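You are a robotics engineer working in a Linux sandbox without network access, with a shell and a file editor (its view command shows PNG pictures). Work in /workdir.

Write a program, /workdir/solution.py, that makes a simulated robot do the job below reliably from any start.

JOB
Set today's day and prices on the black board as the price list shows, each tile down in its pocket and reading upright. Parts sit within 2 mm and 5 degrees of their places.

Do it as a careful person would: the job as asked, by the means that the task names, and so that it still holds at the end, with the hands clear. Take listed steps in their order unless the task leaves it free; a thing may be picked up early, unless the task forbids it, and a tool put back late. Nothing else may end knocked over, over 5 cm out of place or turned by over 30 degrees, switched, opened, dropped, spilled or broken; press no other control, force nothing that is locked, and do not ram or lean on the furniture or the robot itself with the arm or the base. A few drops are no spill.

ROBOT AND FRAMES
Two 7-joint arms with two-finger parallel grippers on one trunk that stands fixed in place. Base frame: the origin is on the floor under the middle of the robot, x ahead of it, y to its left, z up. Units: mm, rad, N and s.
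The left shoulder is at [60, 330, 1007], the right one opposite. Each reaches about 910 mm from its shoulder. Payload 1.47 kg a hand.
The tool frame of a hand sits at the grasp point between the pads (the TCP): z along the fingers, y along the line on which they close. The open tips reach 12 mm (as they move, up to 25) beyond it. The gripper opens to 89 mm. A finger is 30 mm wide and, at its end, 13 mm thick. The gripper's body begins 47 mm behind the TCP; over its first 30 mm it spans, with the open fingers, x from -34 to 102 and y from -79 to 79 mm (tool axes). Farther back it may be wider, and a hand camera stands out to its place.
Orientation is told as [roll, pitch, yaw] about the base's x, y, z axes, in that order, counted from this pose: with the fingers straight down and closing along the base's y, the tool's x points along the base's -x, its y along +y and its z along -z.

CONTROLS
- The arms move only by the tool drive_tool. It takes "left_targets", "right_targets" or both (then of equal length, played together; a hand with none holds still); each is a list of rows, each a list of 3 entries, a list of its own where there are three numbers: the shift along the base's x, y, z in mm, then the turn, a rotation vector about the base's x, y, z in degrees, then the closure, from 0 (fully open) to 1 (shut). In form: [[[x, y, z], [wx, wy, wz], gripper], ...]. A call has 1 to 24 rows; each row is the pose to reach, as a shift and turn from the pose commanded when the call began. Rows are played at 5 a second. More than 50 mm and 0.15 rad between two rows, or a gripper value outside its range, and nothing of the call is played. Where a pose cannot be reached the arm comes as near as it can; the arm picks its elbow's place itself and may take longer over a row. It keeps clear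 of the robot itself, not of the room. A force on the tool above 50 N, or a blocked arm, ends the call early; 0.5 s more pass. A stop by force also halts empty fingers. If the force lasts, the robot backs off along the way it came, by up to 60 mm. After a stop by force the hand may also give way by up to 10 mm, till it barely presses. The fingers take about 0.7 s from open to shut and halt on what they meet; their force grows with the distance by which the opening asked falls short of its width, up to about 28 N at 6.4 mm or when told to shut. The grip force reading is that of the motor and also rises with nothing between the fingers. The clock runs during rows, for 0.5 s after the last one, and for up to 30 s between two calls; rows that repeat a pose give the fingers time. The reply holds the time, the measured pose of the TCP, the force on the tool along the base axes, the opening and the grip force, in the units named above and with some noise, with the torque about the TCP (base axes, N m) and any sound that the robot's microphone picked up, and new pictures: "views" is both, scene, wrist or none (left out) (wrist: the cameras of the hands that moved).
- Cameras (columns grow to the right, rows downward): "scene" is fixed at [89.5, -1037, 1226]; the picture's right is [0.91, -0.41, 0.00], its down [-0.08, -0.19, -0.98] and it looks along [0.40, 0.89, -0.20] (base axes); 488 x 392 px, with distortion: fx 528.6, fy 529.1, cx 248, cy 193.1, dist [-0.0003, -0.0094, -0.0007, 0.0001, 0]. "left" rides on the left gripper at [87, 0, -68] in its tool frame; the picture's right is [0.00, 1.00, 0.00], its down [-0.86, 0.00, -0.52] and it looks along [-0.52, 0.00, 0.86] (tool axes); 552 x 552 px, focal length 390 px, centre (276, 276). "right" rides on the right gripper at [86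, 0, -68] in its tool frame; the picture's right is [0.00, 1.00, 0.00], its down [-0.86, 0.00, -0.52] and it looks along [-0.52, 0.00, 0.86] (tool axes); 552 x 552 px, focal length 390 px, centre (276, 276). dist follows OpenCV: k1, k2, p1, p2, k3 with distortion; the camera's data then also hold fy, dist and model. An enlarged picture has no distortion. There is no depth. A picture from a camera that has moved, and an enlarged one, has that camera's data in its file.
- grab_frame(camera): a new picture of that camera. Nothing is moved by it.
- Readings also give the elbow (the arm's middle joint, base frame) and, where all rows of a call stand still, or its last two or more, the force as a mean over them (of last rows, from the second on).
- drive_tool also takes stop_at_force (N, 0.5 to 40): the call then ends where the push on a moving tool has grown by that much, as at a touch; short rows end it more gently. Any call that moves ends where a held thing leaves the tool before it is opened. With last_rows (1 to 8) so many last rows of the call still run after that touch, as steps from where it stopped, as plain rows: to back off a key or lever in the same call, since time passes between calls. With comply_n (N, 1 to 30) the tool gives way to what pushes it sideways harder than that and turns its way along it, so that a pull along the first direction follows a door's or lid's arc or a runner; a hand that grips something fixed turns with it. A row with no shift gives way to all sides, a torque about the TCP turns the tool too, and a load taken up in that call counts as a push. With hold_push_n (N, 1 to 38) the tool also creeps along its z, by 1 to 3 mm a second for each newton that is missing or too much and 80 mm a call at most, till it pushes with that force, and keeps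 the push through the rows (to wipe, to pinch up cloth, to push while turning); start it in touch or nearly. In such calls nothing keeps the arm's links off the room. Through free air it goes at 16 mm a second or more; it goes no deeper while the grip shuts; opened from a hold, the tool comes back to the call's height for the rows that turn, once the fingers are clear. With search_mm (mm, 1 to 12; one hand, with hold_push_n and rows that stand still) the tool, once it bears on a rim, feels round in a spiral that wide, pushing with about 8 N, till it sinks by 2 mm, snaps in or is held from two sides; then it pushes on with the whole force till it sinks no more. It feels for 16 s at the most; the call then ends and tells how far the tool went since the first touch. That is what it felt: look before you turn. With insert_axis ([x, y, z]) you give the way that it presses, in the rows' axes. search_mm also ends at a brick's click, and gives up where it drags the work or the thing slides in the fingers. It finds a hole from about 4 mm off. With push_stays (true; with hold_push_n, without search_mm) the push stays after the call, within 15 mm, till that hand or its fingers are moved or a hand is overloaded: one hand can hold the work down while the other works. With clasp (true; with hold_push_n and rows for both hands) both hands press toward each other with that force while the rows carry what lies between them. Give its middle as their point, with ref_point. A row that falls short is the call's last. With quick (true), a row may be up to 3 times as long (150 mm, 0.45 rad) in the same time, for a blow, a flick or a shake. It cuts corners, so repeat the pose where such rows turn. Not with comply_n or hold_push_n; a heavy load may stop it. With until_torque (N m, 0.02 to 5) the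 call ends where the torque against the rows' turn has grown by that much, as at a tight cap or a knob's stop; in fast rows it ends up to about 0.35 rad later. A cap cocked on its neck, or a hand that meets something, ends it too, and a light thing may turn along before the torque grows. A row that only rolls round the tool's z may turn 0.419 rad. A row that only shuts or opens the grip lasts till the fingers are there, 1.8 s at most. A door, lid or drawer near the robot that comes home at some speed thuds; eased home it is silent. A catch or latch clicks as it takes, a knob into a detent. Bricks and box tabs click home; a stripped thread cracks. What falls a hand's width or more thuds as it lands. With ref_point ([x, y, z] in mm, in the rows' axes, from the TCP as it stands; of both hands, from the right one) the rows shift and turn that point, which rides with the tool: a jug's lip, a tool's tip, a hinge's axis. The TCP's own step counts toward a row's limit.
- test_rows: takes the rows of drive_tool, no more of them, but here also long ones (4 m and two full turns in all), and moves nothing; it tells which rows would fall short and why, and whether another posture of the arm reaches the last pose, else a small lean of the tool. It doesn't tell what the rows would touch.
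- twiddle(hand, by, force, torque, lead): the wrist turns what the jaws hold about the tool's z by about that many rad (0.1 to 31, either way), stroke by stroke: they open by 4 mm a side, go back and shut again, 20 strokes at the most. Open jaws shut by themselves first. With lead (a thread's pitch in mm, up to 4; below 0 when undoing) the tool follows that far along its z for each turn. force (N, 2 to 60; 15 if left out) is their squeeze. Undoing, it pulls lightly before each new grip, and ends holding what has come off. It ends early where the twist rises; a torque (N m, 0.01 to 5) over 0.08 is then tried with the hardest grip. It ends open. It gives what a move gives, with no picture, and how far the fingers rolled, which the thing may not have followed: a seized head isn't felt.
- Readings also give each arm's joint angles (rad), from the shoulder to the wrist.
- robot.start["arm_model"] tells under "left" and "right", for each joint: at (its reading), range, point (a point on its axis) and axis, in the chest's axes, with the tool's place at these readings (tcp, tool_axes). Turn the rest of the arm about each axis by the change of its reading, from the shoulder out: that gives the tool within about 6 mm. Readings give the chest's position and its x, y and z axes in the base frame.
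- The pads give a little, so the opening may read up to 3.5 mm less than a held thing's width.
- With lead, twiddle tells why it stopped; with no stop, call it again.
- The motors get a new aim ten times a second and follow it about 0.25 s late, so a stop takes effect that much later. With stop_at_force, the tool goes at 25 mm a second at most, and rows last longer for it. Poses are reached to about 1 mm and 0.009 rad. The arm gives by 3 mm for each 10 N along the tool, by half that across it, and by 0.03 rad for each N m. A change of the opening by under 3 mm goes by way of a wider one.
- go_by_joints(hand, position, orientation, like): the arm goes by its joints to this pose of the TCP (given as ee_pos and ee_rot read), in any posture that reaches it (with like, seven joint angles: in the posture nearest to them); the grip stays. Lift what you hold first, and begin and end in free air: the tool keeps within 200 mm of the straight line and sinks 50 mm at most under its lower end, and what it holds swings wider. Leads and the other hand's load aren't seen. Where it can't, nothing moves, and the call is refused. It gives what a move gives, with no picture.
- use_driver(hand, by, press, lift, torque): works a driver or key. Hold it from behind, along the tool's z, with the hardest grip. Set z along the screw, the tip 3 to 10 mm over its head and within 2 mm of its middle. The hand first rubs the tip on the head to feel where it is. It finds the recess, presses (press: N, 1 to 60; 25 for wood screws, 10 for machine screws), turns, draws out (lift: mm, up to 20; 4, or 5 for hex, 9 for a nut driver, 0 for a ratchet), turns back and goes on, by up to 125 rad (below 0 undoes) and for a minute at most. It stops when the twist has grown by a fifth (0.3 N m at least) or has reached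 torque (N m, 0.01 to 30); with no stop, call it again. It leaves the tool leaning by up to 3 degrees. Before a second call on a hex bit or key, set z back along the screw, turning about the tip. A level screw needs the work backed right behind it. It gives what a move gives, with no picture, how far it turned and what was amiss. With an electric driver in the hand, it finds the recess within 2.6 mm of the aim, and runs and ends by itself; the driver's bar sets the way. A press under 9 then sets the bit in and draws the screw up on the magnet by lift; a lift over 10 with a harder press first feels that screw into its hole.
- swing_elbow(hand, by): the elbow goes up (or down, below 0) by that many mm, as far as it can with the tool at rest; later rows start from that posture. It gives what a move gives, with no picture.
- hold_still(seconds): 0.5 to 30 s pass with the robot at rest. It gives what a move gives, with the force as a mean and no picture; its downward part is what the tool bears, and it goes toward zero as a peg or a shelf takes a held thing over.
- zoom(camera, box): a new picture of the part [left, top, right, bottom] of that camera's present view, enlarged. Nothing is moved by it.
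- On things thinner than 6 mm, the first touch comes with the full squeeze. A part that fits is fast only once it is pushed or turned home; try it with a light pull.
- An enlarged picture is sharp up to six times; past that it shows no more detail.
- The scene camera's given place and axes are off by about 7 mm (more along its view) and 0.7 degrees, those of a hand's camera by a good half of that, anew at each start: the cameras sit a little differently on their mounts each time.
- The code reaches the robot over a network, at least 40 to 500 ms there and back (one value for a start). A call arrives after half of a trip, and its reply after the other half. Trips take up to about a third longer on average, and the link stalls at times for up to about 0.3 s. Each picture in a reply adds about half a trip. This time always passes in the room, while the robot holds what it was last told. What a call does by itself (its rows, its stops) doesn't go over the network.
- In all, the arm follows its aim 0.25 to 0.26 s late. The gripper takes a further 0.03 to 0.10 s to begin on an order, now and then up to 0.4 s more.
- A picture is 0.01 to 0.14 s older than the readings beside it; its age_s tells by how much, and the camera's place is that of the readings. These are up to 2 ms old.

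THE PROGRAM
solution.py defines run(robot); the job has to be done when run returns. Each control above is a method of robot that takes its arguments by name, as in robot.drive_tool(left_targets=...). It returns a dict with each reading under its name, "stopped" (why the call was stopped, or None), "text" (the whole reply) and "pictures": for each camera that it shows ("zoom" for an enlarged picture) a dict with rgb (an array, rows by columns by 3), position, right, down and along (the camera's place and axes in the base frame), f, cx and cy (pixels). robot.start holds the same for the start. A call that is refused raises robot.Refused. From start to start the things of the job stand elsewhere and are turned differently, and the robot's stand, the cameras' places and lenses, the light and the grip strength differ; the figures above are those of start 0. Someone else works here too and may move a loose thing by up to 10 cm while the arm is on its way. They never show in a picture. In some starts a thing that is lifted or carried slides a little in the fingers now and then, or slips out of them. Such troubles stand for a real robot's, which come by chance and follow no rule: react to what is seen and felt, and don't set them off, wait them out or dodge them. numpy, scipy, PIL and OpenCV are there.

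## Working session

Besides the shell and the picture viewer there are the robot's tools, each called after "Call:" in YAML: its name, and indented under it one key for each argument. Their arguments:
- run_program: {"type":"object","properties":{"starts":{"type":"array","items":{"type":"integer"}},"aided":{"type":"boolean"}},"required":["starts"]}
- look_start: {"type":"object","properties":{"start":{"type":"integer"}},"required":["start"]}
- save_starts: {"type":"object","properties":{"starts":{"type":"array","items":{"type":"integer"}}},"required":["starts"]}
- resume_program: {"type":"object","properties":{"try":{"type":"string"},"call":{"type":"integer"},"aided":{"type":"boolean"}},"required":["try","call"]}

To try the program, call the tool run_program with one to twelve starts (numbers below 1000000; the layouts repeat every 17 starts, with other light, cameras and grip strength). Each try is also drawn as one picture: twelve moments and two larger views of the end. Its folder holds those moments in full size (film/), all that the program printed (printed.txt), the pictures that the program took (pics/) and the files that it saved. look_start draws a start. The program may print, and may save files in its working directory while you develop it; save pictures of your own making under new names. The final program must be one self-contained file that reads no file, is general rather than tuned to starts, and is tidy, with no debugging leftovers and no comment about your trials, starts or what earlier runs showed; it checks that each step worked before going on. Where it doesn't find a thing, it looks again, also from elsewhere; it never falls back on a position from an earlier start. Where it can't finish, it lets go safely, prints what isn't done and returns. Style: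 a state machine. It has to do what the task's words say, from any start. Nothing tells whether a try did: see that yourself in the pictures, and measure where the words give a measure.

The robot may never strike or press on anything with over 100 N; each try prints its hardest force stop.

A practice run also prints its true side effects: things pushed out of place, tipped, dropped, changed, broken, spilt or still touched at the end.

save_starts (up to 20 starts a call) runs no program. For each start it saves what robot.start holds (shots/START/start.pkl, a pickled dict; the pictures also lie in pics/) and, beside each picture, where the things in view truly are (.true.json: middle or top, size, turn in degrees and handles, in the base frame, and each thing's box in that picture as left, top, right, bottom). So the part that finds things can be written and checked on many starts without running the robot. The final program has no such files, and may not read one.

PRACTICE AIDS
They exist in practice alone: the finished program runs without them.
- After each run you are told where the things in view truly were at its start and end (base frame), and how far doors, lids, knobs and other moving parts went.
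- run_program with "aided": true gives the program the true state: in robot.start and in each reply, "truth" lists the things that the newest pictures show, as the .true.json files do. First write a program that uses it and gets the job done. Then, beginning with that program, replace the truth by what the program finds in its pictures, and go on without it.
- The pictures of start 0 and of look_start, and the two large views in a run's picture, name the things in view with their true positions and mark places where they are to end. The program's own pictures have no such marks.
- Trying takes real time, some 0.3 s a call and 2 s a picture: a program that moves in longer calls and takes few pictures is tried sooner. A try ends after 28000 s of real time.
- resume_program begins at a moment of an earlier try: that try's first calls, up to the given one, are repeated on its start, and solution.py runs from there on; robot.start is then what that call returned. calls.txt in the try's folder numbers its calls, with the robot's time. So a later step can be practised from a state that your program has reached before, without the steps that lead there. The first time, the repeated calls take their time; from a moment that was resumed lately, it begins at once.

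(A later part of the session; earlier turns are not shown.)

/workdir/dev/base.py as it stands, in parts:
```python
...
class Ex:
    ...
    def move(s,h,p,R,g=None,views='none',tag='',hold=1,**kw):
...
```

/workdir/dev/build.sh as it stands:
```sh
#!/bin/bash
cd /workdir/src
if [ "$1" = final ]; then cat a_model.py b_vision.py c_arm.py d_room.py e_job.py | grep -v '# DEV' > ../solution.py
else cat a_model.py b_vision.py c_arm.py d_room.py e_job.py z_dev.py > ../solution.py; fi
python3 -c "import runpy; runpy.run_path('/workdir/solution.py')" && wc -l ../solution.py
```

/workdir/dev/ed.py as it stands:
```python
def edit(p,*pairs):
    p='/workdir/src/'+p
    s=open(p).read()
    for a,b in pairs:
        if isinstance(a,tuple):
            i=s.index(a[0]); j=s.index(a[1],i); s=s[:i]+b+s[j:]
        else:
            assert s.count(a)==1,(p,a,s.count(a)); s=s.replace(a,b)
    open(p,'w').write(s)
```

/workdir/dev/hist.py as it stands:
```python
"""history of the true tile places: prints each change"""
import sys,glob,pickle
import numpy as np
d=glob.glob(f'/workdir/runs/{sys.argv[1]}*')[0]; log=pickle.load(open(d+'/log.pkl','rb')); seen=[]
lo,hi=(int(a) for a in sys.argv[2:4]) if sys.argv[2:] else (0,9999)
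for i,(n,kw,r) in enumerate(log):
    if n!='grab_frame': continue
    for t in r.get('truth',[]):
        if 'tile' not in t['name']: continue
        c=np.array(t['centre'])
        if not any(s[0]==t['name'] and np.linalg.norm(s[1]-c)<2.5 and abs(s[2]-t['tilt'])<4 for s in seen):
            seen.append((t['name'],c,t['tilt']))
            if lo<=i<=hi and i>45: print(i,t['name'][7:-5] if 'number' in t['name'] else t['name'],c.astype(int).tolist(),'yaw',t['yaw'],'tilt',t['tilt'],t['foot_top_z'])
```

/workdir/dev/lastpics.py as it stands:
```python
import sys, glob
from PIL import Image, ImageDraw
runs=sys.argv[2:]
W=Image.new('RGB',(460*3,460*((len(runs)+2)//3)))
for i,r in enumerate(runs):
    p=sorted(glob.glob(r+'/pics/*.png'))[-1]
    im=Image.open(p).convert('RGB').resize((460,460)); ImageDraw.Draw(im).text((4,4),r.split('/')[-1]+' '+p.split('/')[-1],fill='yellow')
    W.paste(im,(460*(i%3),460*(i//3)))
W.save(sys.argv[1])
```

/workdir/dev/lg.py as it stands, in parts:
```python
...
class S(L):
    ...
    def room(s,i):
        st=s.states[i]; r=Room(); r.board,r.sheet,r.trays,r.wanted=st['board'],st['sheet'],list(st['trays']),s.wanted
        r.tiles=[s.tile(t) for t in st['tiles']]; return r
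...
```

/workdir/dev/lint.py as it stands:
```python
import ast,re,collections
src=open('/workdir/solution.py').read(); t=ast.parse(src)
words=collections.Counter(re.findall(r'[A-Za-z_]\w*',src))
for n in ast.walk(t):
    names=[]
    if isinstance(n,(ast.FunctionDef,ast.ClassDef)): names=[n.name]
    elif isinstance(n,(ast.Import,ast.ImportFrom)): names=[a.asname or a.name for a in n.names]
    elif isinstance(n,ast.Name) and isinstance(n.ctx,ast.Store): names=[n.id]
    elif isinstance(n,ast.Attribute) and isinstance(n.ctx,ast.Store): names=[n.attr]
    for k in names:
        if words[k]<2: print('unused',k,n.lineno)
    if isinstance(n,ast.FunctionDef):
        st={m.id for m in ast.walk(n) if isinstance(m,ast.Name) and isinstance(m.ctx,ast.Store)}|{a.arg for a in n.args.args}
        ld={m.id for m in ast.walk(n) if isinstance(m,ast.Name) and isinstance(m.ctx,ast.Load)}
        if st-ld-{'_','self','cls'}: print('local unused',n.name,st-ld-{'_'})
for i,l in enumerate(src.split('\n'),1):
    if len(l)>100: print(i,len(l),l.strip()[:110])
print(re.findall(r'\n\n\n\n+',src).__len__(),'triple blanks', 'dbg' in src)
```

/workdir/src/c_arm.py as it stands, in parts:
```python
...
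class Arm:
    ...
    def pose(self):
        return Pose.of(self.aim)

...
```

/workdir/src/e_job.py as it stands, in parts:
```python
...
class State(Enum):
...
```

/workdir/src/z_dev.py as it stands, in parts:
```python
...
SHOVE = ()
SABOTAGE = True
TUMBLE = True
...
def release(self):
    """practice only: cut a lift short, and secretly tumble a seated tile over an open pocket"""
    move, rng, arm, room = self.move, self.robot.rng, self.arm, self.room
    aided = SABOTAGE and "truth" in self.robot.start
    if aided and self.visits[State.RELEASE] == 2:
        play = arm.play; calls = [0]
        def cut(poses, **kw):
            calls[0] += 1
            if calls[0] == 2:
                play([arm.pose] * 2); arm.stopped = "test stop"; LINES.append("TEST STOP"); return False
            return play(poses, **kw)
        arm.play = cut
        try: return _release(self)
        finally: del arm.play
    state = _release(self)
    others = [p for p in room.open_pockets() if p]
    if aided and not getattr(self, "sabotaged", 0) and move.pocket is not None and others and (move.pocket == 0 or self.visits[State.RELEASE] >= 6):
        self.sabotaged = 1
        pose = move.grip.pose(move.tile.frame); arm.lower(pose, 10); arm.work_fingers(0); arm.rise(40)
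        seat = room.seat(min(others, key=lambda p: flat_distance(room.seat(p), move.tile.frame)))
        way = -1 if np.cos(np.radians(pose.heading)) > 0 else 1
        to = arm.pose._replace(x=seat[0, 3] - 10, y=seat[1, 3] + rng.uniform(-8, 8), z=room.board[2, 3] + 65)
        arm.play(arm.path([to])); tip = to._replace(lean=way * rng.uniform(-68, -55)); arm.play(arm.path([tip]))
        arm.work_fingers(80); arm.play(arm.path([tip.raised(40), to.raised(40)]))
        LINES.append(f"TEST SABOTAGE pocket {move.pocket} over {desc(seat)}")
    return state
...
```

```bash
cd /workdir; python3 dev/hist.py 027_start555555 100 245 | cut -c1-70; awk '/TEST SABOTAGE/{f=1} f' runs/027_start555555/dbg.txt | sed 's/ cpu[0-9]*//' | grep -E "tile 0 |tile None|try|lowered|searched|slipped|SEARCH|set down" | cut -c1-150 | head -30; grep -B7 "INSERT: the tile" runs/027_start555555/dbg.txt | sed 's/ cpu[0-9]*//' | cut -c1-130
```

```text
107 tuesday tile [638, 6, 868] yaw -79.0 tilt 0 [859.0, 877.0]
112 four [543, -6, 890] yaw -89.0 tilt 0 [881.0, 899.0]
117 four [543, -5, 861] yaw -90.0 tilt 0 [852.0, 870.0]
125 five [655, -4, 891] yaw -89.0 tilt 0 [882.0, 900.0]
133 five [535, 110, 984] yaw -14.0 tilt 25 [969.0, 998.0]
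139 five [543, 157, 892] yaw -74.0 tilt 0 [882.0, 901.0]
144 five [545, 156, 868] yaw -74.0 tilt 0 [859.0, 877.0]
167 five [611, 33, 1005] yaw 166.0 tilt 4 [995.0, 1016.0]
212 five [654, -5, 861] yaw -90.0 tilt 0 [852.0, 870.0]
222 two [542, 90, 892] yaw -89.0 tilt 0 [883.0, 901.0]
226 two [542, 89, 861] yaw -90.0 tilt 0 [852.0, 870.0]
234 three [599, 44, 891] yaw -89.0 tilt 0 [882.0, 900.0]
240 three [598, 42, 861] yaw -89.0 tilt 0 [852.0, 870.0]
[104 t289] try right Grip (270, 0, 10.0, 12.0) tile 2 (654.6 -399.5 858.2 y-9.8 t0.0) -> pocket 9 (543.2 -4.6 870.2 y-89.6 t0.0) routes 1 1
[113 t312] lowered touched True underside -1.6 off [ 0.33 -0.34]
[114 t317] searched underside -7.4 off [ 0.13 -1.04]
[117 t320] try right Grip (0, 10, 10.0, 12.0) tile 3 (488.4 -356.7 858.2 y158.7 t0.0) -> pocket 3 (655.2 -3.8 870.2 y-89.6 t0.0) routes 1 1
[126 t344] lowered touched True underside 18.1 off [0.24 0.88]
[130 t350] lowered touched True underside 18.5 off [ 0.33 -0.78]
[136 t364] lowered touched True underside 18.5 off [0.67 0.27]
SET_DOWN: the tile slipped out of the fingers
[141 t373] SEARCH
[150 t396]    tile None  (570.9 -246.1 862.2 y-79.1 t0.0) misfit 0.495 grain 0.98
[150 t396]    tile None  (641.0 -290.3 862.2 y-80.1 t0.0) misfit 0.162 grain 0.98
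[150 t396]    tile None  (565.3 301.7 862.2 y-5.9 t0.0) misfit 0.220 grain 0.67
[150 t396]    tile None  (718.0 334.0 862.2 y-74.7 t0.0) misfit 0.354 grain 0.94
[150 t396]    tile 0  (712.0 10.7 870.2 y-89.7 t0.0) misfit 0.012 grain 0.39
[151 t418] try right Grip (270, 5, 10.0, 12.0) tile 3 (545.1 156.6 877.2 y-74.5 t0.0) -> pocket 3 (655.2 -3.8 870.2 y-89.6 t0.0) routes 1 1
[160 t440] lowered touched True underside 17.9 off [0.81 1.62]
[164 t446] lowered touched True underside 18.6 off [0.29 0.48]
[170 t462] lowered touched True underside 18.0 off [0.81 0.62]
[174 t471] set down underside 0.4
[177 t475] SEARCH
[185 t496]    tile None  (570.9 -246.1 862.2 y-79.1 t0.0) misfit 0.495 grain 0.98
[185 t496]    tile None  (641.0 -290.3 862.2 y-80.1 t0.0) misfit 0.162 grain 0.98
[185 t496]    tile None  (565.3 301.7 862.2 y-5.9 t0.0) misfit 0.220 grain 0.67
[185 t496]    tile None  (717.3 334.0 862.2 y-76.1 t0.0) misfit 0.344 grain 1.10
[185 t496]    tile 0  (639.2 7.0 877.2 y-79.2 t0.0) misfit 0.012 grain 0.57
[186 t505] try left Grip (270, 15, 10.0, 12.0) tile 0 (639.2 7.0 877.2 y-79.2 t0.0) -> pocket 0 (712.1 10.6 870.2 y-89.6 t0.0) routes 1 1
[195 t528] lowered touched False underside -6.9 off [-0.22 -0.26]
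[199 t538] try right Grip (270, 5, 10.0, 12.0) tile 3 (543.4 157.9 877.2 y-74.8 t0.0) -> pocket 3 (655.2 -3.8 870.2 y-89.6 t0.0) routes 1 1
[208 t562] lowered touched True underside -0.6 off [ 0.94 -0.27]
[209 t569] searched underside -6.1 off [-0.06 -1.67]
[227 t610] APPROACH
[229 t619] close (563.0 -169.3 862.2 y53.8 t0.0) misfit 0.002 was (563.5 -169.0 862.2 y54.1 t0.0)
[229 t619] GRASP
[232 t630] CARRY
[234 t635] in hand misfit 0.006 change [ 0.51 -0.92  0.06] pitch 0.1
[234 t635] board share 0.84 n 36 shift [-0.25  0.21]
[234 t635] INSERT
INSERT: the tile slipped out of the fingers
```

```bash
cd /workdir/dev; cat > /tmp/e3.py <<'EOF'
from ed import edit
edit('z_dev.py',
("and (move.pocket == 0 or self.visits[State.RELEASE] >= 6):","and np.cos(np.radians(arm.pose.heading)) < -0.5 and (move.pocket == 0 or self.visits[State.RELEASE] >= 5):"),
("tip = to._replace(lean=way * rng.uniform(-68, -55))","tip = to._replace(lean=rng.uniform(66, 78))"),
("z=room.board[2, 3] + 65)","z=room.board[2, 3] + 78)"))
EOF
PYTHONPATH=. python3 /tmp/e3.py; cd ..; dev/build.sh
```

```text
2003 ../solution.py
```

Call:
run_program:
  starts: [80,68,71]
  aided: true

```text
start 80: the program ran to its end; ended at 668 s after 255 calls; force stops 0; side effects: none; picture: runs/028_start80/film.png
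truly, at the start (base frame, mm): black price board middle [624.0, 87.0, 849.0], turned -90.0 degrees; tuesday tile middle [697.0, 447.0, 853.0], turned -17.0 degrees; number one tile middle [490.0, 370.0, 849.0], turned -21.0 degrees; number four tile middle [824.0, -305.0, 849.0], turned 124.0 degrees; number five tile middle [488.0, -357.0, 849.0], turned 159.0 degrees; number two tile middle [818.0, 346.0, 849.0], turned -115.0 degrees; number three tile middle [562.0, -170.0, 853.0], turned 54.0 degrees; number seven tile middle [632.0, 528.0, 849.0], turned 96.0 degrees; number two tile middle [709.0, -243.0, 853.0], turned 36.0 degrees; number five tile middle [625.0, 339.0, 853.0], turned -79.0 degrees; number four tile middle [653.0, -400.0, 849.0], turned -9.0 degrees; number eight tile middle [565.0, 301.0, 853.0], turned -6.0 degrees
truly, at the end (base frame, mm): black price board middle [624.0, 87.0, 849.0], turned -90.0 degrees; tuesday tile middle [712.0, 10.0, 861.0], turned -90.0 degrees; number one tile middle [653.0, 90.0, 861.0], turned -90.0 degrees; number four tile middle [654.0, 43.0, 861.0], turned -90.0 degrees; number five tile middle [655.0, -4.0, 861.0], turned -90.0 degrees; number two tile middle [597.0, 90.0, 861.0], turned -90.0 degrees; number three tile middle [599.0, 42.0, 861.0], turned -90.0 degrees; number seven tile middle [599.0, -4.0, 861.0], turned -90.0 degrees; number two tile middle [542.0, 89.0, 861.0], turned -90.0 degrees; number five tile middle [543.0, 42.0, 861.0], turned -90.0 degrees; number four tile middle [543.0, -5.0, 861.0], turned -89.0 degrees; number eight tile middle [565.0, 301.0, 853.0], turned -6.0 degrees; green parts tray middle [642.0, 375.0, 846.0], turned -90.0 degrees; friday tile middle [570.0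, -247.0, 853.0], turned -79.0 degrees; number six tile middle [640.0, -291.0, 853.0], turned -80.0 degrees; number zero tile middle [717.0, 333.0, 853.0], turned -75.0 degrees
184 The tile did not go into its pocket.
188 The tile did not go into its pocket.
255 The day and all prices are set.

start 68: the program ran to its end; ended at 747 s after 259 calls; force stops 0; side effects: none; picture: runs/028_start68/film.png
truly, at the start (base frame, mm): black price board middle [646.0, 113.0, 849.0], turned -87.0 degrees; tuesday tile middle [643.0, 470.0, 853.0], turned -84.0 degrees; number one tile middle [479.0, 324.0, 849.0], turned 164.0 degrees; number four tile middle [708.0, -162.0, 853.0], turned -160.0 degrees; number five tile middle [482.0, -203.0, 849.0], turned -100.0 degrees; number two tile middle [820.0, 363.0, 849.0], turned 80.0 degrees; number three tile middle [702.0, -292.0, 853.0], turned -82.0 degrees; number seven tile middle [547.0, 414.0, 853.0], turned -119.0 degrees; number two tile middle [880.0, -185.0, 849.0], turned -9.0 degrees; number five tile middle [652.0, 606.0, 849.0], turned 40.0 degrees; number four tile middle [630.0, -102.0, 853.0], turned -155.0 degrees; friday tile middle [570.0, -197.0, 853.0], turned -79.0 degrees; number six tile middle [640.0, -241.0, 853.0], turned -80.0 degrees; grey parts tray middle [642.0, -195.0, 846.0], turned -90.0 degrees; number eight tile middle [565.0, 351.0, 853.0], turned -6.0 degrees
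truly, at the end (base frame, mm): black price board middle [646.0, 113.0, 849.0], turned -87.0 degrees; tuesday tile middle [737.0, 40.0, 861.0], turned -87.0 degrees; number one tile middle [675.0, 117.0, 861.0], turned -87.0 degrees; number four tile middle [678.0, 70.0, 861.0], turned -87.0 degrees; number five tile middle [680.0, 22.0, 861.0], turned -87.0 degrees; number two tile middle [619.0, 114.0, 861.0], turned -87.0 degrees; number three tile middle [622.0, 66.0, 861.0], turned -87.0 degrees; number seven tile middle [624.0, 20.0, 861.0], turned -88.0 degrees; number two tile middle [563.0, 111.0, 861.0], turned -87.0 degrees; number five tile middle [565.0, 64.0, 861.0], turned -87.0 degrees; number four tile middle [569.0, 17.0, 861.0], turned -87.0 degrees; number eight tile middle [565.0, 351.0, 853.0], turned -6.0 degrees; green parts tray middle [642.0, 425.0, 846.0], turned -90.0 degrees; number zero tile middle [717.0, 383.0, 853.0], turned -75.0 degrees; friday tile middle [570.0, -197.0, 853.0], turned -79.0 degrees; number six tile middle [640.0, -241.0, 853.0], turned -80.0 degrees
123 The tile did not go into its pocket.
127 The tile did not go into its pocket.
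259 The day and all prices are set.

start 71: the program ran to its end; ended at 840 s after 314 calls; force stops 0; side effects: none; picture: runs/028_start71/film.png
truly, at the start (base frame, mm): black price board middle [591.0, 36.0, 849.0], turned -90.0 degrees; tuesday tile middle [643.0, 420.0, 853.0], turned -84.0 degrees; number one tile middle [628.0, 275.0, 853.0], turned -93.0 degrees; number four tile middle [724.0, -332.0, 853.0], turned 2.0 degrees; number five tile middle [477.0, -345.0, 849.0], turned 164.0 degrees; number two tile middle [816.0, 395.0, 849.0], turned -76.0 degrees; number three tile middle [607.0, -424.0, 849.0], turned -124.0 degrees; number seven tile middle [476.0, 397.0, 849.0], turned 7.0 degrees; number two tile middle [748.0, -186.0, 853.0], turned -161.0 degrees; number five tile middle [702.0, 465.0, 853.0], turned -122.0 degrees; number four tile middle [557.0, -334.0, 853.0], turned -24.0 degrees; friday tile middle [570.0, -247.0, 853.0], turned -79.0 degrees; number six tile middle [640.0, -291.0, 853.0], turned -80.0 degrees; grey parts tray middle [642.0, -245.0, 846.0], turned -90.0 degrees; number eight tile middle [565.0, 301.0, 853.0], turned -6.0 degrees
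truly, at the end (base frame, mm): black price board middle [591.0, 36.0, 849.0], turned -90.0 degrees; tuesday tile middle [679.0, -41.0, 861.0], turned -90.0 degrees; number one tile middle [621.0, 38.0, 861.0], turned -90.0 degrees; number four tile middle [622.0, -9.0, 861.0], turned -90.0 degrees; number five tile middle [622.0, -56.0, 861.0], turned -90.0 degrees; number two tile middle [566.0, 38.0, 861.0], turned -90.0 degrees; number three tile middle [566.0, -9.0, 861.0], turned -90.0 degrees; number seven tile middle [566.0, -56.0, 861.0], turned -90.0 degrees; number two tile middle [509.0, 39.0, 861.0], turned -90.0 degrees; number five tile middle [509.0, -9.0, 861.0], turned -90.0 degrees; number four tile middle [510.0, -56.0, 861.0], turned -90.0 degrees; number eight tile middle [565.0, 301.0, 853.0], turned -6.0 degrees; green parts tray middle [642.0, 375.0, 846.0], turned -90.0 degrees; friday tile middle [571.0, -245.0, 853.0], turned -79.0 degrees; number six tile middle [641.0, -289.0, 853.0], turned -80.0 degrees; number zero tile middle [717.0, 333.0, 853.0], turned -75.0 degrees
190 The tile did not go into its pocket.
194 The tile did not go into its pocket.
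314 The day and all prices are set.
```

```bash
cd /workdir; for r in 028_start80 028_start68 028_start71; do echo == $r; grep -E 'SABOT|  ! |INSPECT|RECOVER|SEARCH|PUT_ASIDE|SURVEY|VERIFY|TUMBLED|NOT SEEN|seen False|EdgeGrip' runs/$r/dbg.txt | sed 's/ cpu[0-9]*//; s/misfit.*//; s/ tile None.*->/ ->/' | cut -c1-90 | head -16; done
```

```text
== 028_start80
[26 t58] SURVEY
TEST SABOTAGE pocket 0 over (655.2 -4.1 869.9 y-89.7 t0.0)
[195 t517] PUT_ASIDE
[201 t529] SEARCH
[250 t651] VERIFY
== 028_start68
[27 t72] SURVEY
TEST SABOTAGE pocket 0 over (677.6 70.0 870.1 y-87.3 t0.0)
[134 t394] PUT_ASIDE
[140 t406] SEARCH
[255 t733] VERIFY
== 028_start71
[27 t66] SURVEY
TEST SABOTAGE pocket 8 over (566.5 38.3 870.0 y-90.0 t0.0)
[201 t509] PUT_ASIDE
[207 t518] SEARCH
[215 t534]    tile None TUMBLED (30.0, 40.0) (559.7 34.4 876.8 y150.1 t19.0) 
[226 t582] released seen False (-0.0 -0.0 0.0 y0.0 t0.0) 
[226 t582] RECOVER
[227 t583] SEARCH
[236 t606]    tile None TUMBLED (30.0, 40.0) (601.8 102.4 876.1 y148.9 t0.0) 
[249 t655] try right EdgeGrip (0, 65.0, 15.0, 12.0) -> pocket None (520.8 101.8 874.0 y150
[259 t681] released seen False (0.0 0.0 -0.0 y-0.0 t0.0) 
[259 t681] RECOVER
[260 t682] SEARCH
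[269 t704]    tile None TUMBLED (18.0, 40.0) (514.7 106.6 888.3 y150.2 t0.0) 
[272 t728] try right EdgeGrip (0, 65.0, 26, 12.0) -> pocket None (526.0 98.8 868.0 y150.0 
[282 t752] released seen False (0.0 0.0 -0.0 y-0.0 t0.0) 
```

```bash
cd /workdir; sed -i 's/^SABOTAGE = True/SABOTAGE = False/' src/z_dev.py; dev/build.sh final; python3 dev/lint.py | grep -v "^unused [a-z_]* [0-9]*$"; grep -c "dbg\|DEV\|truth\|SABOT" solution.py; cp solution.py dev/solution_v4_final.py
```

```text
1873 ../solution.py
0 triple blanks False
0
```

Call:
run_program:
  starts: [300000,335004,370008,405012,440016,475020,510024,545028,580032]

```text
start 300000: the program ran to its end; ended at 514 s after 209 calls; force stops 0; side effects: none; picture: runs/029_start300000/film.png
truly, at the start (base frame, mm): black price board middle [661.0, -32.0, 849.0], turned -94.0 degrees; tuesday tile middle [685.0, 378.0, 853.0], turned -176.0 degrees; number one tile middle [622.0, 298.0, 853.0], turned 179.0 degrees; number four tile middle [770.0, -420.0, 853.0], turned -173.0 degrees; number five tile middle [679.0, -324.0, 853.0], turned -137.0 degrees; number two tile middle [782.0, 176.0, 853.0], turned 175.0 degrees; number three tile middle [558.0, -487.0, 849.0], turned 53.0 degrees; number seven tile middle [690.0, 229.0, 853.0], turned 82.0 degrees; number two tile middle [761.0, -334.0, 853.0], turned -81.0 degrees; number five tile middle [540.0, 278.0, 849.0], turned 0.0 degrees; number four tile middle [755.0, -272.0, 853.0], turned 6.0 degrees; friday tile middle [620.0, -347.0, 853.0], turned -79.0 degrees; number eight tile middle [615.0, 201.0, 853.0], turned -6.0 degrees; number six tile middle [690.0, -391.0, 853.0], turned -80.0 degrees; grey parts tray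 middle [692.0, -345.0, 846.0], turned -90.0 degrees
truly, at the end (base frame, mm): black price board middle [661.0, -32.0, 849.0], turned -94.0 degrees; tuesday tile middle [741.0, -116.0, 861.0], turned -94.0 degrees; number one tile middle [691.0, -33.0, 861.0], turned -94.0 degrees; number four tile middle [572.0, -117.0, 861.0], turned -94.0 degrees; number five tile middle [575.0, -71.0, 861.0], turned -94.0 degrees; number two tile middle [579.0, -24.0, 861.0], turned -95.0 degrees; number three tile middle [631.0, -76.0, 861.0], turned -94.0 degrees; number seven tile middle [628.0, -122.0, 861.0], turned -94.0 degrees; number two tile middle [636.0, -29.0, 861.0], turned -94.0 degrees; number five tile middle [684.0, -127.0, 861.0], turned -95.0 degrees; friday tile middle [620.0, -347.0, 853.0], turned -79.0 degrees; number six tile middle [690.0, -391.0, 853.0], turned -80.0 degrees; grey parts tray middle [692.0, -345.0, 846.0], turned -90.0 degrees; number eight tile middle [615.0, 201.0, 853.0], turned -6.0 degrees; green parts tray middle [692.0, 275.0, 846.0], turned -90.0 degrees
The day and all prices are set.

start 335004: the program ran to its end; ended at 567 s after 207 calls; force stops 0; side effects: none; picture: runs/029_start335004/film.png
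truly, at the start (base frame, mm): black price board middle [597.0, 28.0, 849.0], turned 88.0 degrees; tuesday tile middle [677.0, 480.0, 849.0], turned 26.0 degrees; number one tile middle [548.0, 510.0, 849.0], turned -21.0 degrees; number four tile middle [815.0, -292.0, 849.0], turned 86.0 degrees; number five tile middle [481.0, -423.0, 849.0], turned 143.0 degrees; number two tile middle [742.0, 385.0, 853.0], turned -13.0 degrees; number three tile middle [686.0, -199.0, 853.0], turned 81.0 degrees; number seven tile middle [618.0, 262.0, 853.0], turned 40.0 degrees; number two tile middle [882.0, -289.0, 849.0], turned -164.0 degrees; number five tile middle [602.0, 353.0, 853.0], turned 65.0 degrees; number four tile middle [702.0, -401.0, 853.0], turned 75.0 degrees; number eight tile middle [565.0, 251.0, 853.0], turned -6.0 degrees; friday tile middle [562.0, -302.0, 853.0], turned -79.0 degrees; green parts tray middle [642.0, 325.0, 846.0], turned -90.0 degrees; number zero tile middle [717.0, 283.0, 853.0], turned -75.0 degrees
truly, at the end (base frame, mm): black price board middle [597.0, 28.0, 849.0], turned 88.0 degrees; tuesday tile middle [514.0, 110.0, 861.0], turned 88.0 degrees; number one tile middle [566.0, 26.0, 861.0], turned 87.0 degrees; number four tile middle [683.0, 116.0, 861.0], turned 88.0 degrees; number five tile middle [571.0, 121.0, 861.0], turned 88.0 degrees; number two tile middle [624.0, 24.0, 861.0], turned 88.0 degrees; number three tile middle [625.0, 71.0, 861.0], turned 87.0 degrees; number seven tile middle [627.0, 119.0, 861.0], turned 88.0 degrees; number two tile middle [679.0, 22.0, 861.0], turned 87.0 degrees; number five tile middle [681.0, 70.0, 861.0], turned 87.0 degrees; number four tile middle [568.0, 73.0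, 861.0], turned 87.0 degrees; friday tile middle [563.0, -302.0, 853.0], turned -78.0 degrees; number six tile middle [633.0, -345.0, 853.0], turned -79.0 degrees; number eight tile middle [565.0, 251.0, 853.0], turned -6.0 degrees; green parts tray middle [642.0, 325.0, 846.0], turned -90.0 degrees; grey parts tray middle [635.0, -299.0, 846.0], turned -89.0 degrees
The day and all prices are set.

start 370008: the program ran to its end; ended at 487 s after 192 calls; force stops 0; side effects: none; picture: runs/029_start370008/film.png
truly, at the start (base frame, mm): black price board middle [591.0, 36.0, 849.0], turned -90.0 degrees; tuesday tile middle [643.0, 420.0, 853.0], turned -84.0 degrees; number one tile middle [628.0, 275.0, 853.0], turned -93.0 degrees; number four tile middle [724.0, -332.0, 853.0], turned 2.0 degrees; number five tile middle [477.0, -345.0, 849.0], turned 164.0 degrees; number two tile middle [816.0, 395.0, 849.0], turned -76.0 degrees; number three tile middle [607.0, -424.0, 849.0], turned -124.0 degrees; number seven tile middle [476.0, 397.0, 849.0], turned 7.0 degrees; number two tile middle [748.0, -186.0, 853.0], turned -161.0 degrees; number five tile middle [702.0, 465.0, 853.0], turned -122.0 degrees; number four tile middle [557.0, -334.0, 853.0], turned -24.0 degrees; friday tile middle [570.0, -247.0, 853.0], turned -79.0 degrees; number six tile middle [640.0, -291.0, 853.0], turned -80.0 degrees
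truly, at the end (base frame, mm): black price board middle [591.0, 36.0, 849.0], turned -90.0 degrees; tuesday tile middle [678.0, -41.0, 861.0], turned -90.0 degrees; number one tile middle [622.0, 39.0, 861.0], turned -89.0 degrees; number four tile middle [622.0, -9.0, 861.0], turned -90.0 degrees; number five tile middle [622.0, -56.0, 861.0], turned -90.0 degrees; number two tile middle [566.0, 38.0, 861.0], turned -89.0 degrees; number three tile middle [565.0, -9.0, 861.0], turned -90.0 degrees; number seven tile middle [565.0, -55.0, 861.0], turned -89.0 degrees; number two tile middle [510.0, 38.0, 861.0], turned -90.0 degrees; number five tile middle [509.0, -9.0, 861.0], turned -90.0 degrees; number four tile middle [510.0, -56.0, 861.0], turned -90.0 degrees; number eight tile middle [565.0, 301.0, 853.0], turned -6.0 degrees; green parts tray middle [642.0, 375.0, 846.0], turned -90.0 degrees; friday tile middle [570.0, -247.0, 853.0], turned -79.0 degrees; number six tile middle [640.0, -291.0, 853.0], turned -80.0 degrees; number zero tile middle [717.0, 333.0, 853.0], turned -75.0 degrees
The day and all prices are set.

start 405012: the program ran to its end; ended at 612 s after 230 calls; force stops 0; side effects: none; picture: runs/029_start405012/film.png
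truly, at the start (base frame, mm): black price board middle [669.0, 63.0, 849.0], turned 96.0 degrees; tuesday tile middle [673.0, 555.0, 849.0], turned -62.0 degrees; number one tile middle [678.0, 417.0, 853.0], turned -90.0 degrees; number four tile middle [915.0, -328.0, 849.0], turned -104.0 degrees; number five tile middle [645.0, -178.0, 853.0], turned 68.0 degrees; number two tile middle [856.0, 412.0, 849.0], turned -39.0 degrees; number three tile middle [533.0, -182.0, 849.0], turned -76.0 degrees; number seven tile middle [701.0, 295.0, 853.0], turned 78.0 degrees; number two tile middle [777.0, -267.0, 853.0], turned -120.0 degrees; number five tile middle [544.0, 394.0, 849.0], turned 2.0 degrees; number four tile middle [668.0, -348.0, 853.0], turned 88.0 degrees; friday tile middle [620.0, -247.0, 853.0], turned -79.0 degrees; number six tile middle [690.0, -291.0, 853.0], turned -80.0 degrees; grey parts tray middle [692.0, -245.0, 846.0], turned -90.0 degrees; number eight tile middle [615.0, 301.0, 853.0], turned -6.0 degrees
truly, at the end (base frame, mm): black price board middle [669.0, 63.0, 849.0], turned 96.0 degrees; tuesday tile middle [574.0, 130.0, 861.0], turned 96.0 degrees; number one tile middle [639.0, 57.0, 861.0], turned 97.0 degrees; number four tile middle [741.0, 162.0, 861.0], turned 96.0 degrees; number five tile middle [629.0, 152.0, 861.0], turned 96.0 degrees; number two tile middle [694.0, 63.0, 861.0], turned 96.0 degrees; number three tile middle [690.0, 110.0, 861.0], turned 96.0 degrees; number seven tile middle [684.0, 157.0, 861.0], turned 97.0 degrees; number two tile middle [751.0, 69.0, 861.0], turned 97.0 degrees; number five tile middle [745.0, 116.0, 861.0], turned 96.0 degrees; number four tile middle [633.0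, 104.0, 861.0], turned 96.0 degrees; number eight tile middle [615.0, 301.0, 853.0], turned -6.0 degrees; green parts tray middle [692.0, 375.0, 846.0], turned -90.0 degrees; friday tile middle [620.0, -246.0, 853.0], turned -79.0 degrees; number six tile middle [690.0, -290.0, 853.0], turned -80.0 degrees; grey parts tray middle [692.0, -244.0, 846.0], turned -90.0 degrees
The day and all prices are set.

start 440016: the program ran to its end; ended at 625 s after 224 calls; force stops 0; side effects: none; picture: runs/029_start440016/film.png
truly, at the start (base frame, mm): black price board middle [635.0, -33.0, 849.0], turned -93.0 degrees; tuesday tile middle [643.0, 320.0, 853.0], turned -84.0 degrees; number one tile middle [570.0, 273.0, 853.0], turned -102.0 degrees; number four tile middle [717.0, -387.0, 853.0], turned -70.0 degrees; number five tile middle [610.0, -521.0, 849.0], turned -75.0 degrees; number two tile middle [794.0, 239.0, 849.0], turned 170.0 degrees; number three tile middle [487.0, -239.0, 849.0], turned -39.0 degrees; number seven tile middle [476.0, 287.0, 849.0], turned -12.0 degrees; number two tile middle [827.0, -372.0, 849.0], turned -121.0 degrees; number five tile middle [645.0, 246.0, 853.0], turned 6.0 degrees; number four tile middle [631.0, -267.0, 853.0], turned 58.0 degrees; friday tile middle [570.0, -347.0, 853.0], turned -79.0 degrees; number eight tile middle [565.0, 201.0, 853.0], turned -6.0 degrees; number six tile middle [640.0, -391.0, 853.0], turned -80.0 degrees; grey parts tray middle [642.0, -345.0, 846.0], turned -90.0 degrees
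truly, at the end (base frame, mm): black price board middle [635.0, -33.0, 849.0], turned -93.0 degrees; tuesday tile middle [718.0, -116.0, 861.0], turned -93.0 degrees; number one tile middle [665.0, -33.0, 861.0], turned -93.0 degrees; number four tile middle [662.0, -79.0, 861.0], turned -93.0 degrees; number five tile middle [660.0, -127.0, 861.0], turned -93.0 degrees; number two tile middle [553.0, -27.0, 861.0], turned -93.0 degrees; number three tile middle [606.0, -77.0, 861.0], turned -93.0 degrees; number seven tile middle [605.0, -124.0, 861.0], turned -93.0 degrees; number two tile middle [609.0, -30.0, 861.0], turned -93.0 degrees; number five tile middle [551.0, -74.0, 861.0], turned -93.0 degrees; number four tile middle [548.0, -120.0, 861.0], turned -93.0 degrees; friday tile middle [570.0, -347.0, 853.0], turned -79.0 degrees; number six tile middle [640.0, -391.0, 853.0], turned -80.0 degrees; grey parts tray middle [642.0, -345.0, 846.0], turned -90.0 degrees; green parts tray middle [635.0, 275.0, 846.0], turned -91.0 degrees; number eight tile middle [559.0, 201.0, 853.0], turned -7.0 degrees
GRASP: the tile slipped out of the fingers
The day and all prices are set.

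start 475020: the program ran to its end; ended at 781 s after 264 calls; force stops 0; side effects: none; picture: runs/029_start475020/film.png
truly, at the start (base frame, mm): black price board middle [587.0, 133.0, 849.0], turned -95.0 degrees; tuesday tile middle [704.0, 470.0, 853.0], turned 133.0 degrees; number one tile middle [483.0, 428.0, 849.0], turned -31.0 degrees; number four tile middle [703.0, -287.0, 853.0], turned -2.0 degrees; number five tile middle [578.0, -107.0, 853.0], turned -40.0 degrees; number two tile middle [804.0, 385.0, 849.0], turned 176.0 degrees; number three tile middle [700.0, -177.0, 853.0], turned -160.0 degrees; number seven tile middle [546.0, 410.0, 853.0], turned 121.0 degrees; number two tile middle [917.0, -208.0, 849.0], turned 78.0 degrees; number five tile middle [567.0, 497.0, 853.0], turned -82.0 degrees; number four tile middle [690.0, -115.0, 853.0], turned 47.0 degrees; number eight tile middle [565.0, 351.0, 853.0], turned -6.0 degrees
truly, at the end (base frame, mm): black price board middle [586.0, 133.0, 849.0], turned -96.0 degrees; tuesday tile middle [666.0, 47.0, 861.0], turned -95.0 degrees; number one tile middle [616.0, 133.0, 861.0], turned -96.0 degrees; number four tile middle [496.0, 50.0, 861.0], turned -96.0 degrees; number five tile middle [607.0, 38.0, 861.0], turned -96.0 degrees; number two tile middle [560.0, 138.0, 861.0], turned -96.0 degrees; number three tile middle [556.0, 91.0, 861.0], turned -95.0 degrees; number seven tile middle [552.0, 45.0, 861.0], turned -95.0 degrees; number two tile middle [504.0, 143.0, 861.0], turned -95.0 degrees; number five tile middle [500.0, 97.0, 861.0], turned -95.0 degrees; number four tile middle [612.0, 86.0, 861.0], turned -95.0 degrees; number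 eight tile middle [565.0, 351.0, 853.0], turned -6.0 degrees; green parts tray middle [642.0, 425.0, 846.0], turned -90.0 degrees; number zero tile middle [717.0, 383.0, 853.0], turned -75.0 degrees; friday tile middle [570.0, -197.0, 853.0], turned -79.0 degrees; number six tile middle [640.0, -241.0, 853.0], turned -80.0 degrees
CARRY: the tile slipped out of the fingers
The day and all prices are set.

start 510024: the program ran to its end; ended at 439 s after 188 calls; force stops 0; side effects: none; picture: runs/029_start510024/film.png
truly, at the start (base frame, mm): black price board middle [642.0, 2.0, 849.0], turned -89.0 degrees; tuesday tile middle [648.0, 415.0, 853.0], turned -153.0 degrees; number one tile middle [606.0, 346.0, 853.0], turned 79.0 degrees; number four tile middle [747.0, -202.0, 853.0], turned -84.0 degrees; number five tile middle [547.0, -223.0, 853.0], turned -152.0 degrees; number two tile middle [807.0, 426.0, 849.0], turned 61.0 degrees; number three tile middle [542.0, -399.0, 853.0], turned -94.0 degrees; number seven tile middle [483.0, 415.0, 849.0], turned 44.0 degrees; number two tile middle [740.0, -356.0, 853.0], turned 42.0 degrees; number five tile middle [481.0, 201.0, 849.0], turned -14.0 degrees; number four tile middle [631.0, -202.0, 853.0], turned 3.0 degrees; number eight tile middle [565.0, 251.0, 853.0], turned -6.0 degrees; friday tile middle [570.0, -297.0, 853.0], turned -79.0 degrees
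truly, at the end (base frame, mm): black price board middle [642.0, 2.0, 849.0], turned -89.0 degrees; tuesday tile middle [730.0, -74.0, 861.0], turned -89.0 degrees; number one tile middle [672.0, 4.0, 861.0], turned -89.0 degrees; number four tile middle [672.0, -43.0, 861.0], turned -89.0 degrees; number five tile middle [560.0, -43.0, 861.0], turned -89.0 degrees; number two tile middle [559.0, 3.0, 861.0], turned -89.0 degrees; number three tile middle [617.0, -43.0, 861.0], turned -89.0 degrees; number seven tile middle [617.0, -90.0, 861.0], turned -89.0 degrees; number two tile middle [615.0, 4.0, 861.0], turned -89.0 degrees; number five tile middle [673.0, -89.0, 861.0], turned -89.0 degrees; number four tile middle [561.0, -90.0, 861.0], turned -89.0 degrees; friday tile middle [570.0, -297.0, 853.0], turned -79.0 degrees; number six tile middle [640.0, -341.0, 853.0], turned -80.0 degrees; number eight tile middle [565.0, 251.0, 853.0], turned -6.0 degrees; green parts tray middle [642.0, 325.0, 846.0], turned -90.0 degrees; grey parts tray middle [642.0, -295.0, 846.0], turned -90.0 degrees
The day and all prices are set.

start 545028: the program ran to its end; ended at 540 s after 207 calls; force stops 0; side effects: none; picture: runs/029_start545028/film.png
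truly, at the start (base frame, mm): black price board middle [622.0, 45.0, 849.0], turned -90.0 degrees; tuesday tile middle [651.0, 460.0, 853.0], turned -174.0 degrees; number one tile middle [570.0, 373.0, 853.0], turned -102.0 degrees; number four tile middle [704.0, -275.0, 853.0], turned -115.0 degrees; number five tile middle [639.0, -218.0, 853.0], turned 137.0 degrees; number two tile middle [811.0, 452.0, 849.0], turned -76.0 degrees; number three tile middle [578.0, -420.0, 849.0], turned 23.0 degrees; number seven tile middle [670.0, 271.0, 853.0], turned 85.0 degrees; number two tile middle [816.0, -356.0, 849.0], turned -77.0 degrees; number five tile middle [480.0, 249.0, 849.0], turned -100.0 degrees; number four tile middle [673.0, -441.0, 849.0], turned -71.0 degrees; number eight tile middle [565.0, 301.0, 853.0], turned -6.0 degrees; friday tile middle [570.0, -247.0, 853.0], turned -79.0 degrees
truly, at the end (base frame, mm): black price board middle [622.0, 46.0, 849.0], turned -90.0 degrees; tuesday tile middle [710.0, -32.0, 861.0], turned -90.0 degrees; number one tile middle [652.0, 48.0, 861.0], turned -89.0 degrees; number four tile middle [541.0, -47.0, 861.0], turned -90.0 degrees; number five tile middle [541.0, 0.0, 861.0], turned -89.0 degrees; number two tile middle [596.0, 48.0, 861.0], turned -90.0 degrees; number three tile middle [596.0, 0.0, 861.0], turned -90.0 degrees; number seven tile middle [597.0, -47.0, 861.0], turned -90.0 degrees; number two tile middle [540.0, 48.0, 861.0], turned -90.0 degrees; number five tile middle [652.0, -46.0, 861.0], turned -90.0 degrees; number four tile middle [652.0, 1.0, 861.0], turned -90.0 degrees; number eight tile middle [565.0, 301.0, 853.0], turned -6.0 degrees; green parts tray middle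 [642.0, 375.0, 846.0], turned -90.0 degrees; friday tile middle [570.0, -247.0, 853.0], turned -79.0 degrees; number six tile middle [640.0, -291.0, 853.0], turned -80.0 degrees; number zero tile middle [717.0, 333.0, 853.0], turned -75.0 degrees
The day and all prices are set.

start 580032: the program ran to its end; ended at 505 s after 197 calls; force stops 0; side effects: none; picture: runs/029_start580032/film.png
truly, at the start (base frame, mm): black price board middle [616.0, 229.0, 849.0], turned -89.0 degrees; tuesday tile middle [557.0, 524.0, 853.0], turned -133.0 degrees; number one tile middle [480.0, 597.0, 849.0], turned -98.0 degrees; number four tile middle [714.0, -180.0, 853.0], turned 28.0 degrees; number five tile middle [605.0, -27.0, 853.0], turned -105.0 degrees; number two tile middle [710.0, 577.0, 853.0], turned 136.0 degrees; number three tile middle [511.0, -286.0, 849.0], turned -24.0 degrees; number seven tile middle [546.0, 716.0, 849.0], turned 99.0 degrees; number two tile middle [898.0, -132.0, 849.0], turned 15.0 degrees; number five tile middle [629.0, 534.0, 853.0], turned 2.0 degrees; number four tile middle [651.0, -86.0, 853.0], turned -169.0 degrees; friday tile middle [570.0, -97.0, 853.0], turned -79.0 degrees; number six tile middle [640.0, -141.0, 853.0], turned -80.0 degrees; grey parts tray middle [642.0, -95.0, 846.0], turned -90.0 degrees; number eight tile middle [565.0, 451.0, 853.0], turned -6.0 degrees
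truly, at the end (base frame, mm): black price board middle [616.0, 229.0, 849.0], turned -89.0 degrees; tuesday tile middle [704.0, 151.0, 861.0], turned -89.0 degrees; number one tile middle [646.0, 230.0, 861.0], turned -89.0 degrees; number four tile middle [536.0, 136.0, 861.0], turned -90.0 degrees; number five tile middle [535.0, 182.0, 861.0], turned -89.0 degrees; number two tile middle [590.0, 231.0, 861.0], turned -89.0 degrees; number three tile middle [591.0, 184.0, 861.0], turned -89.0 degrees; number seven tile middle [592.0, 136.0, 861.0], turned -89.0 degrees; number two tile middle [534.0, 230.0, 861.0], turned -89.0 degrees; number five tile middle [647.0, 137.0, 861.0], turned -89.0 degrees; number four tile middle [648.0, 184.0, 861.0], turned -89.0 degrees; number eight tile middle [565.0, 451.0, 853.0], turned -6.0 degrees; green parts tray middle [642.0, 525.0, 846.0], turned -90.0 degrees; number zero tile middle [717.0, 483.0, 853.0], turned -75.0 degrees
The day and all prices are set.
```

```bash
cd /workdir; diff solution.py dev/solution_v4_final.py && echo same; ls runs | tail -15; python3 dev/lastpics.py dev/last029.png runs/029_start*
```

```text
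same
027_start555555
027_start66
027_start67
028_start68
028_start71
028_start80
029_start300000
029_start335004
029_start370008
029_start405012
029_start440016
029_start475020
029_start510024
029_start545028
029_start580032
```

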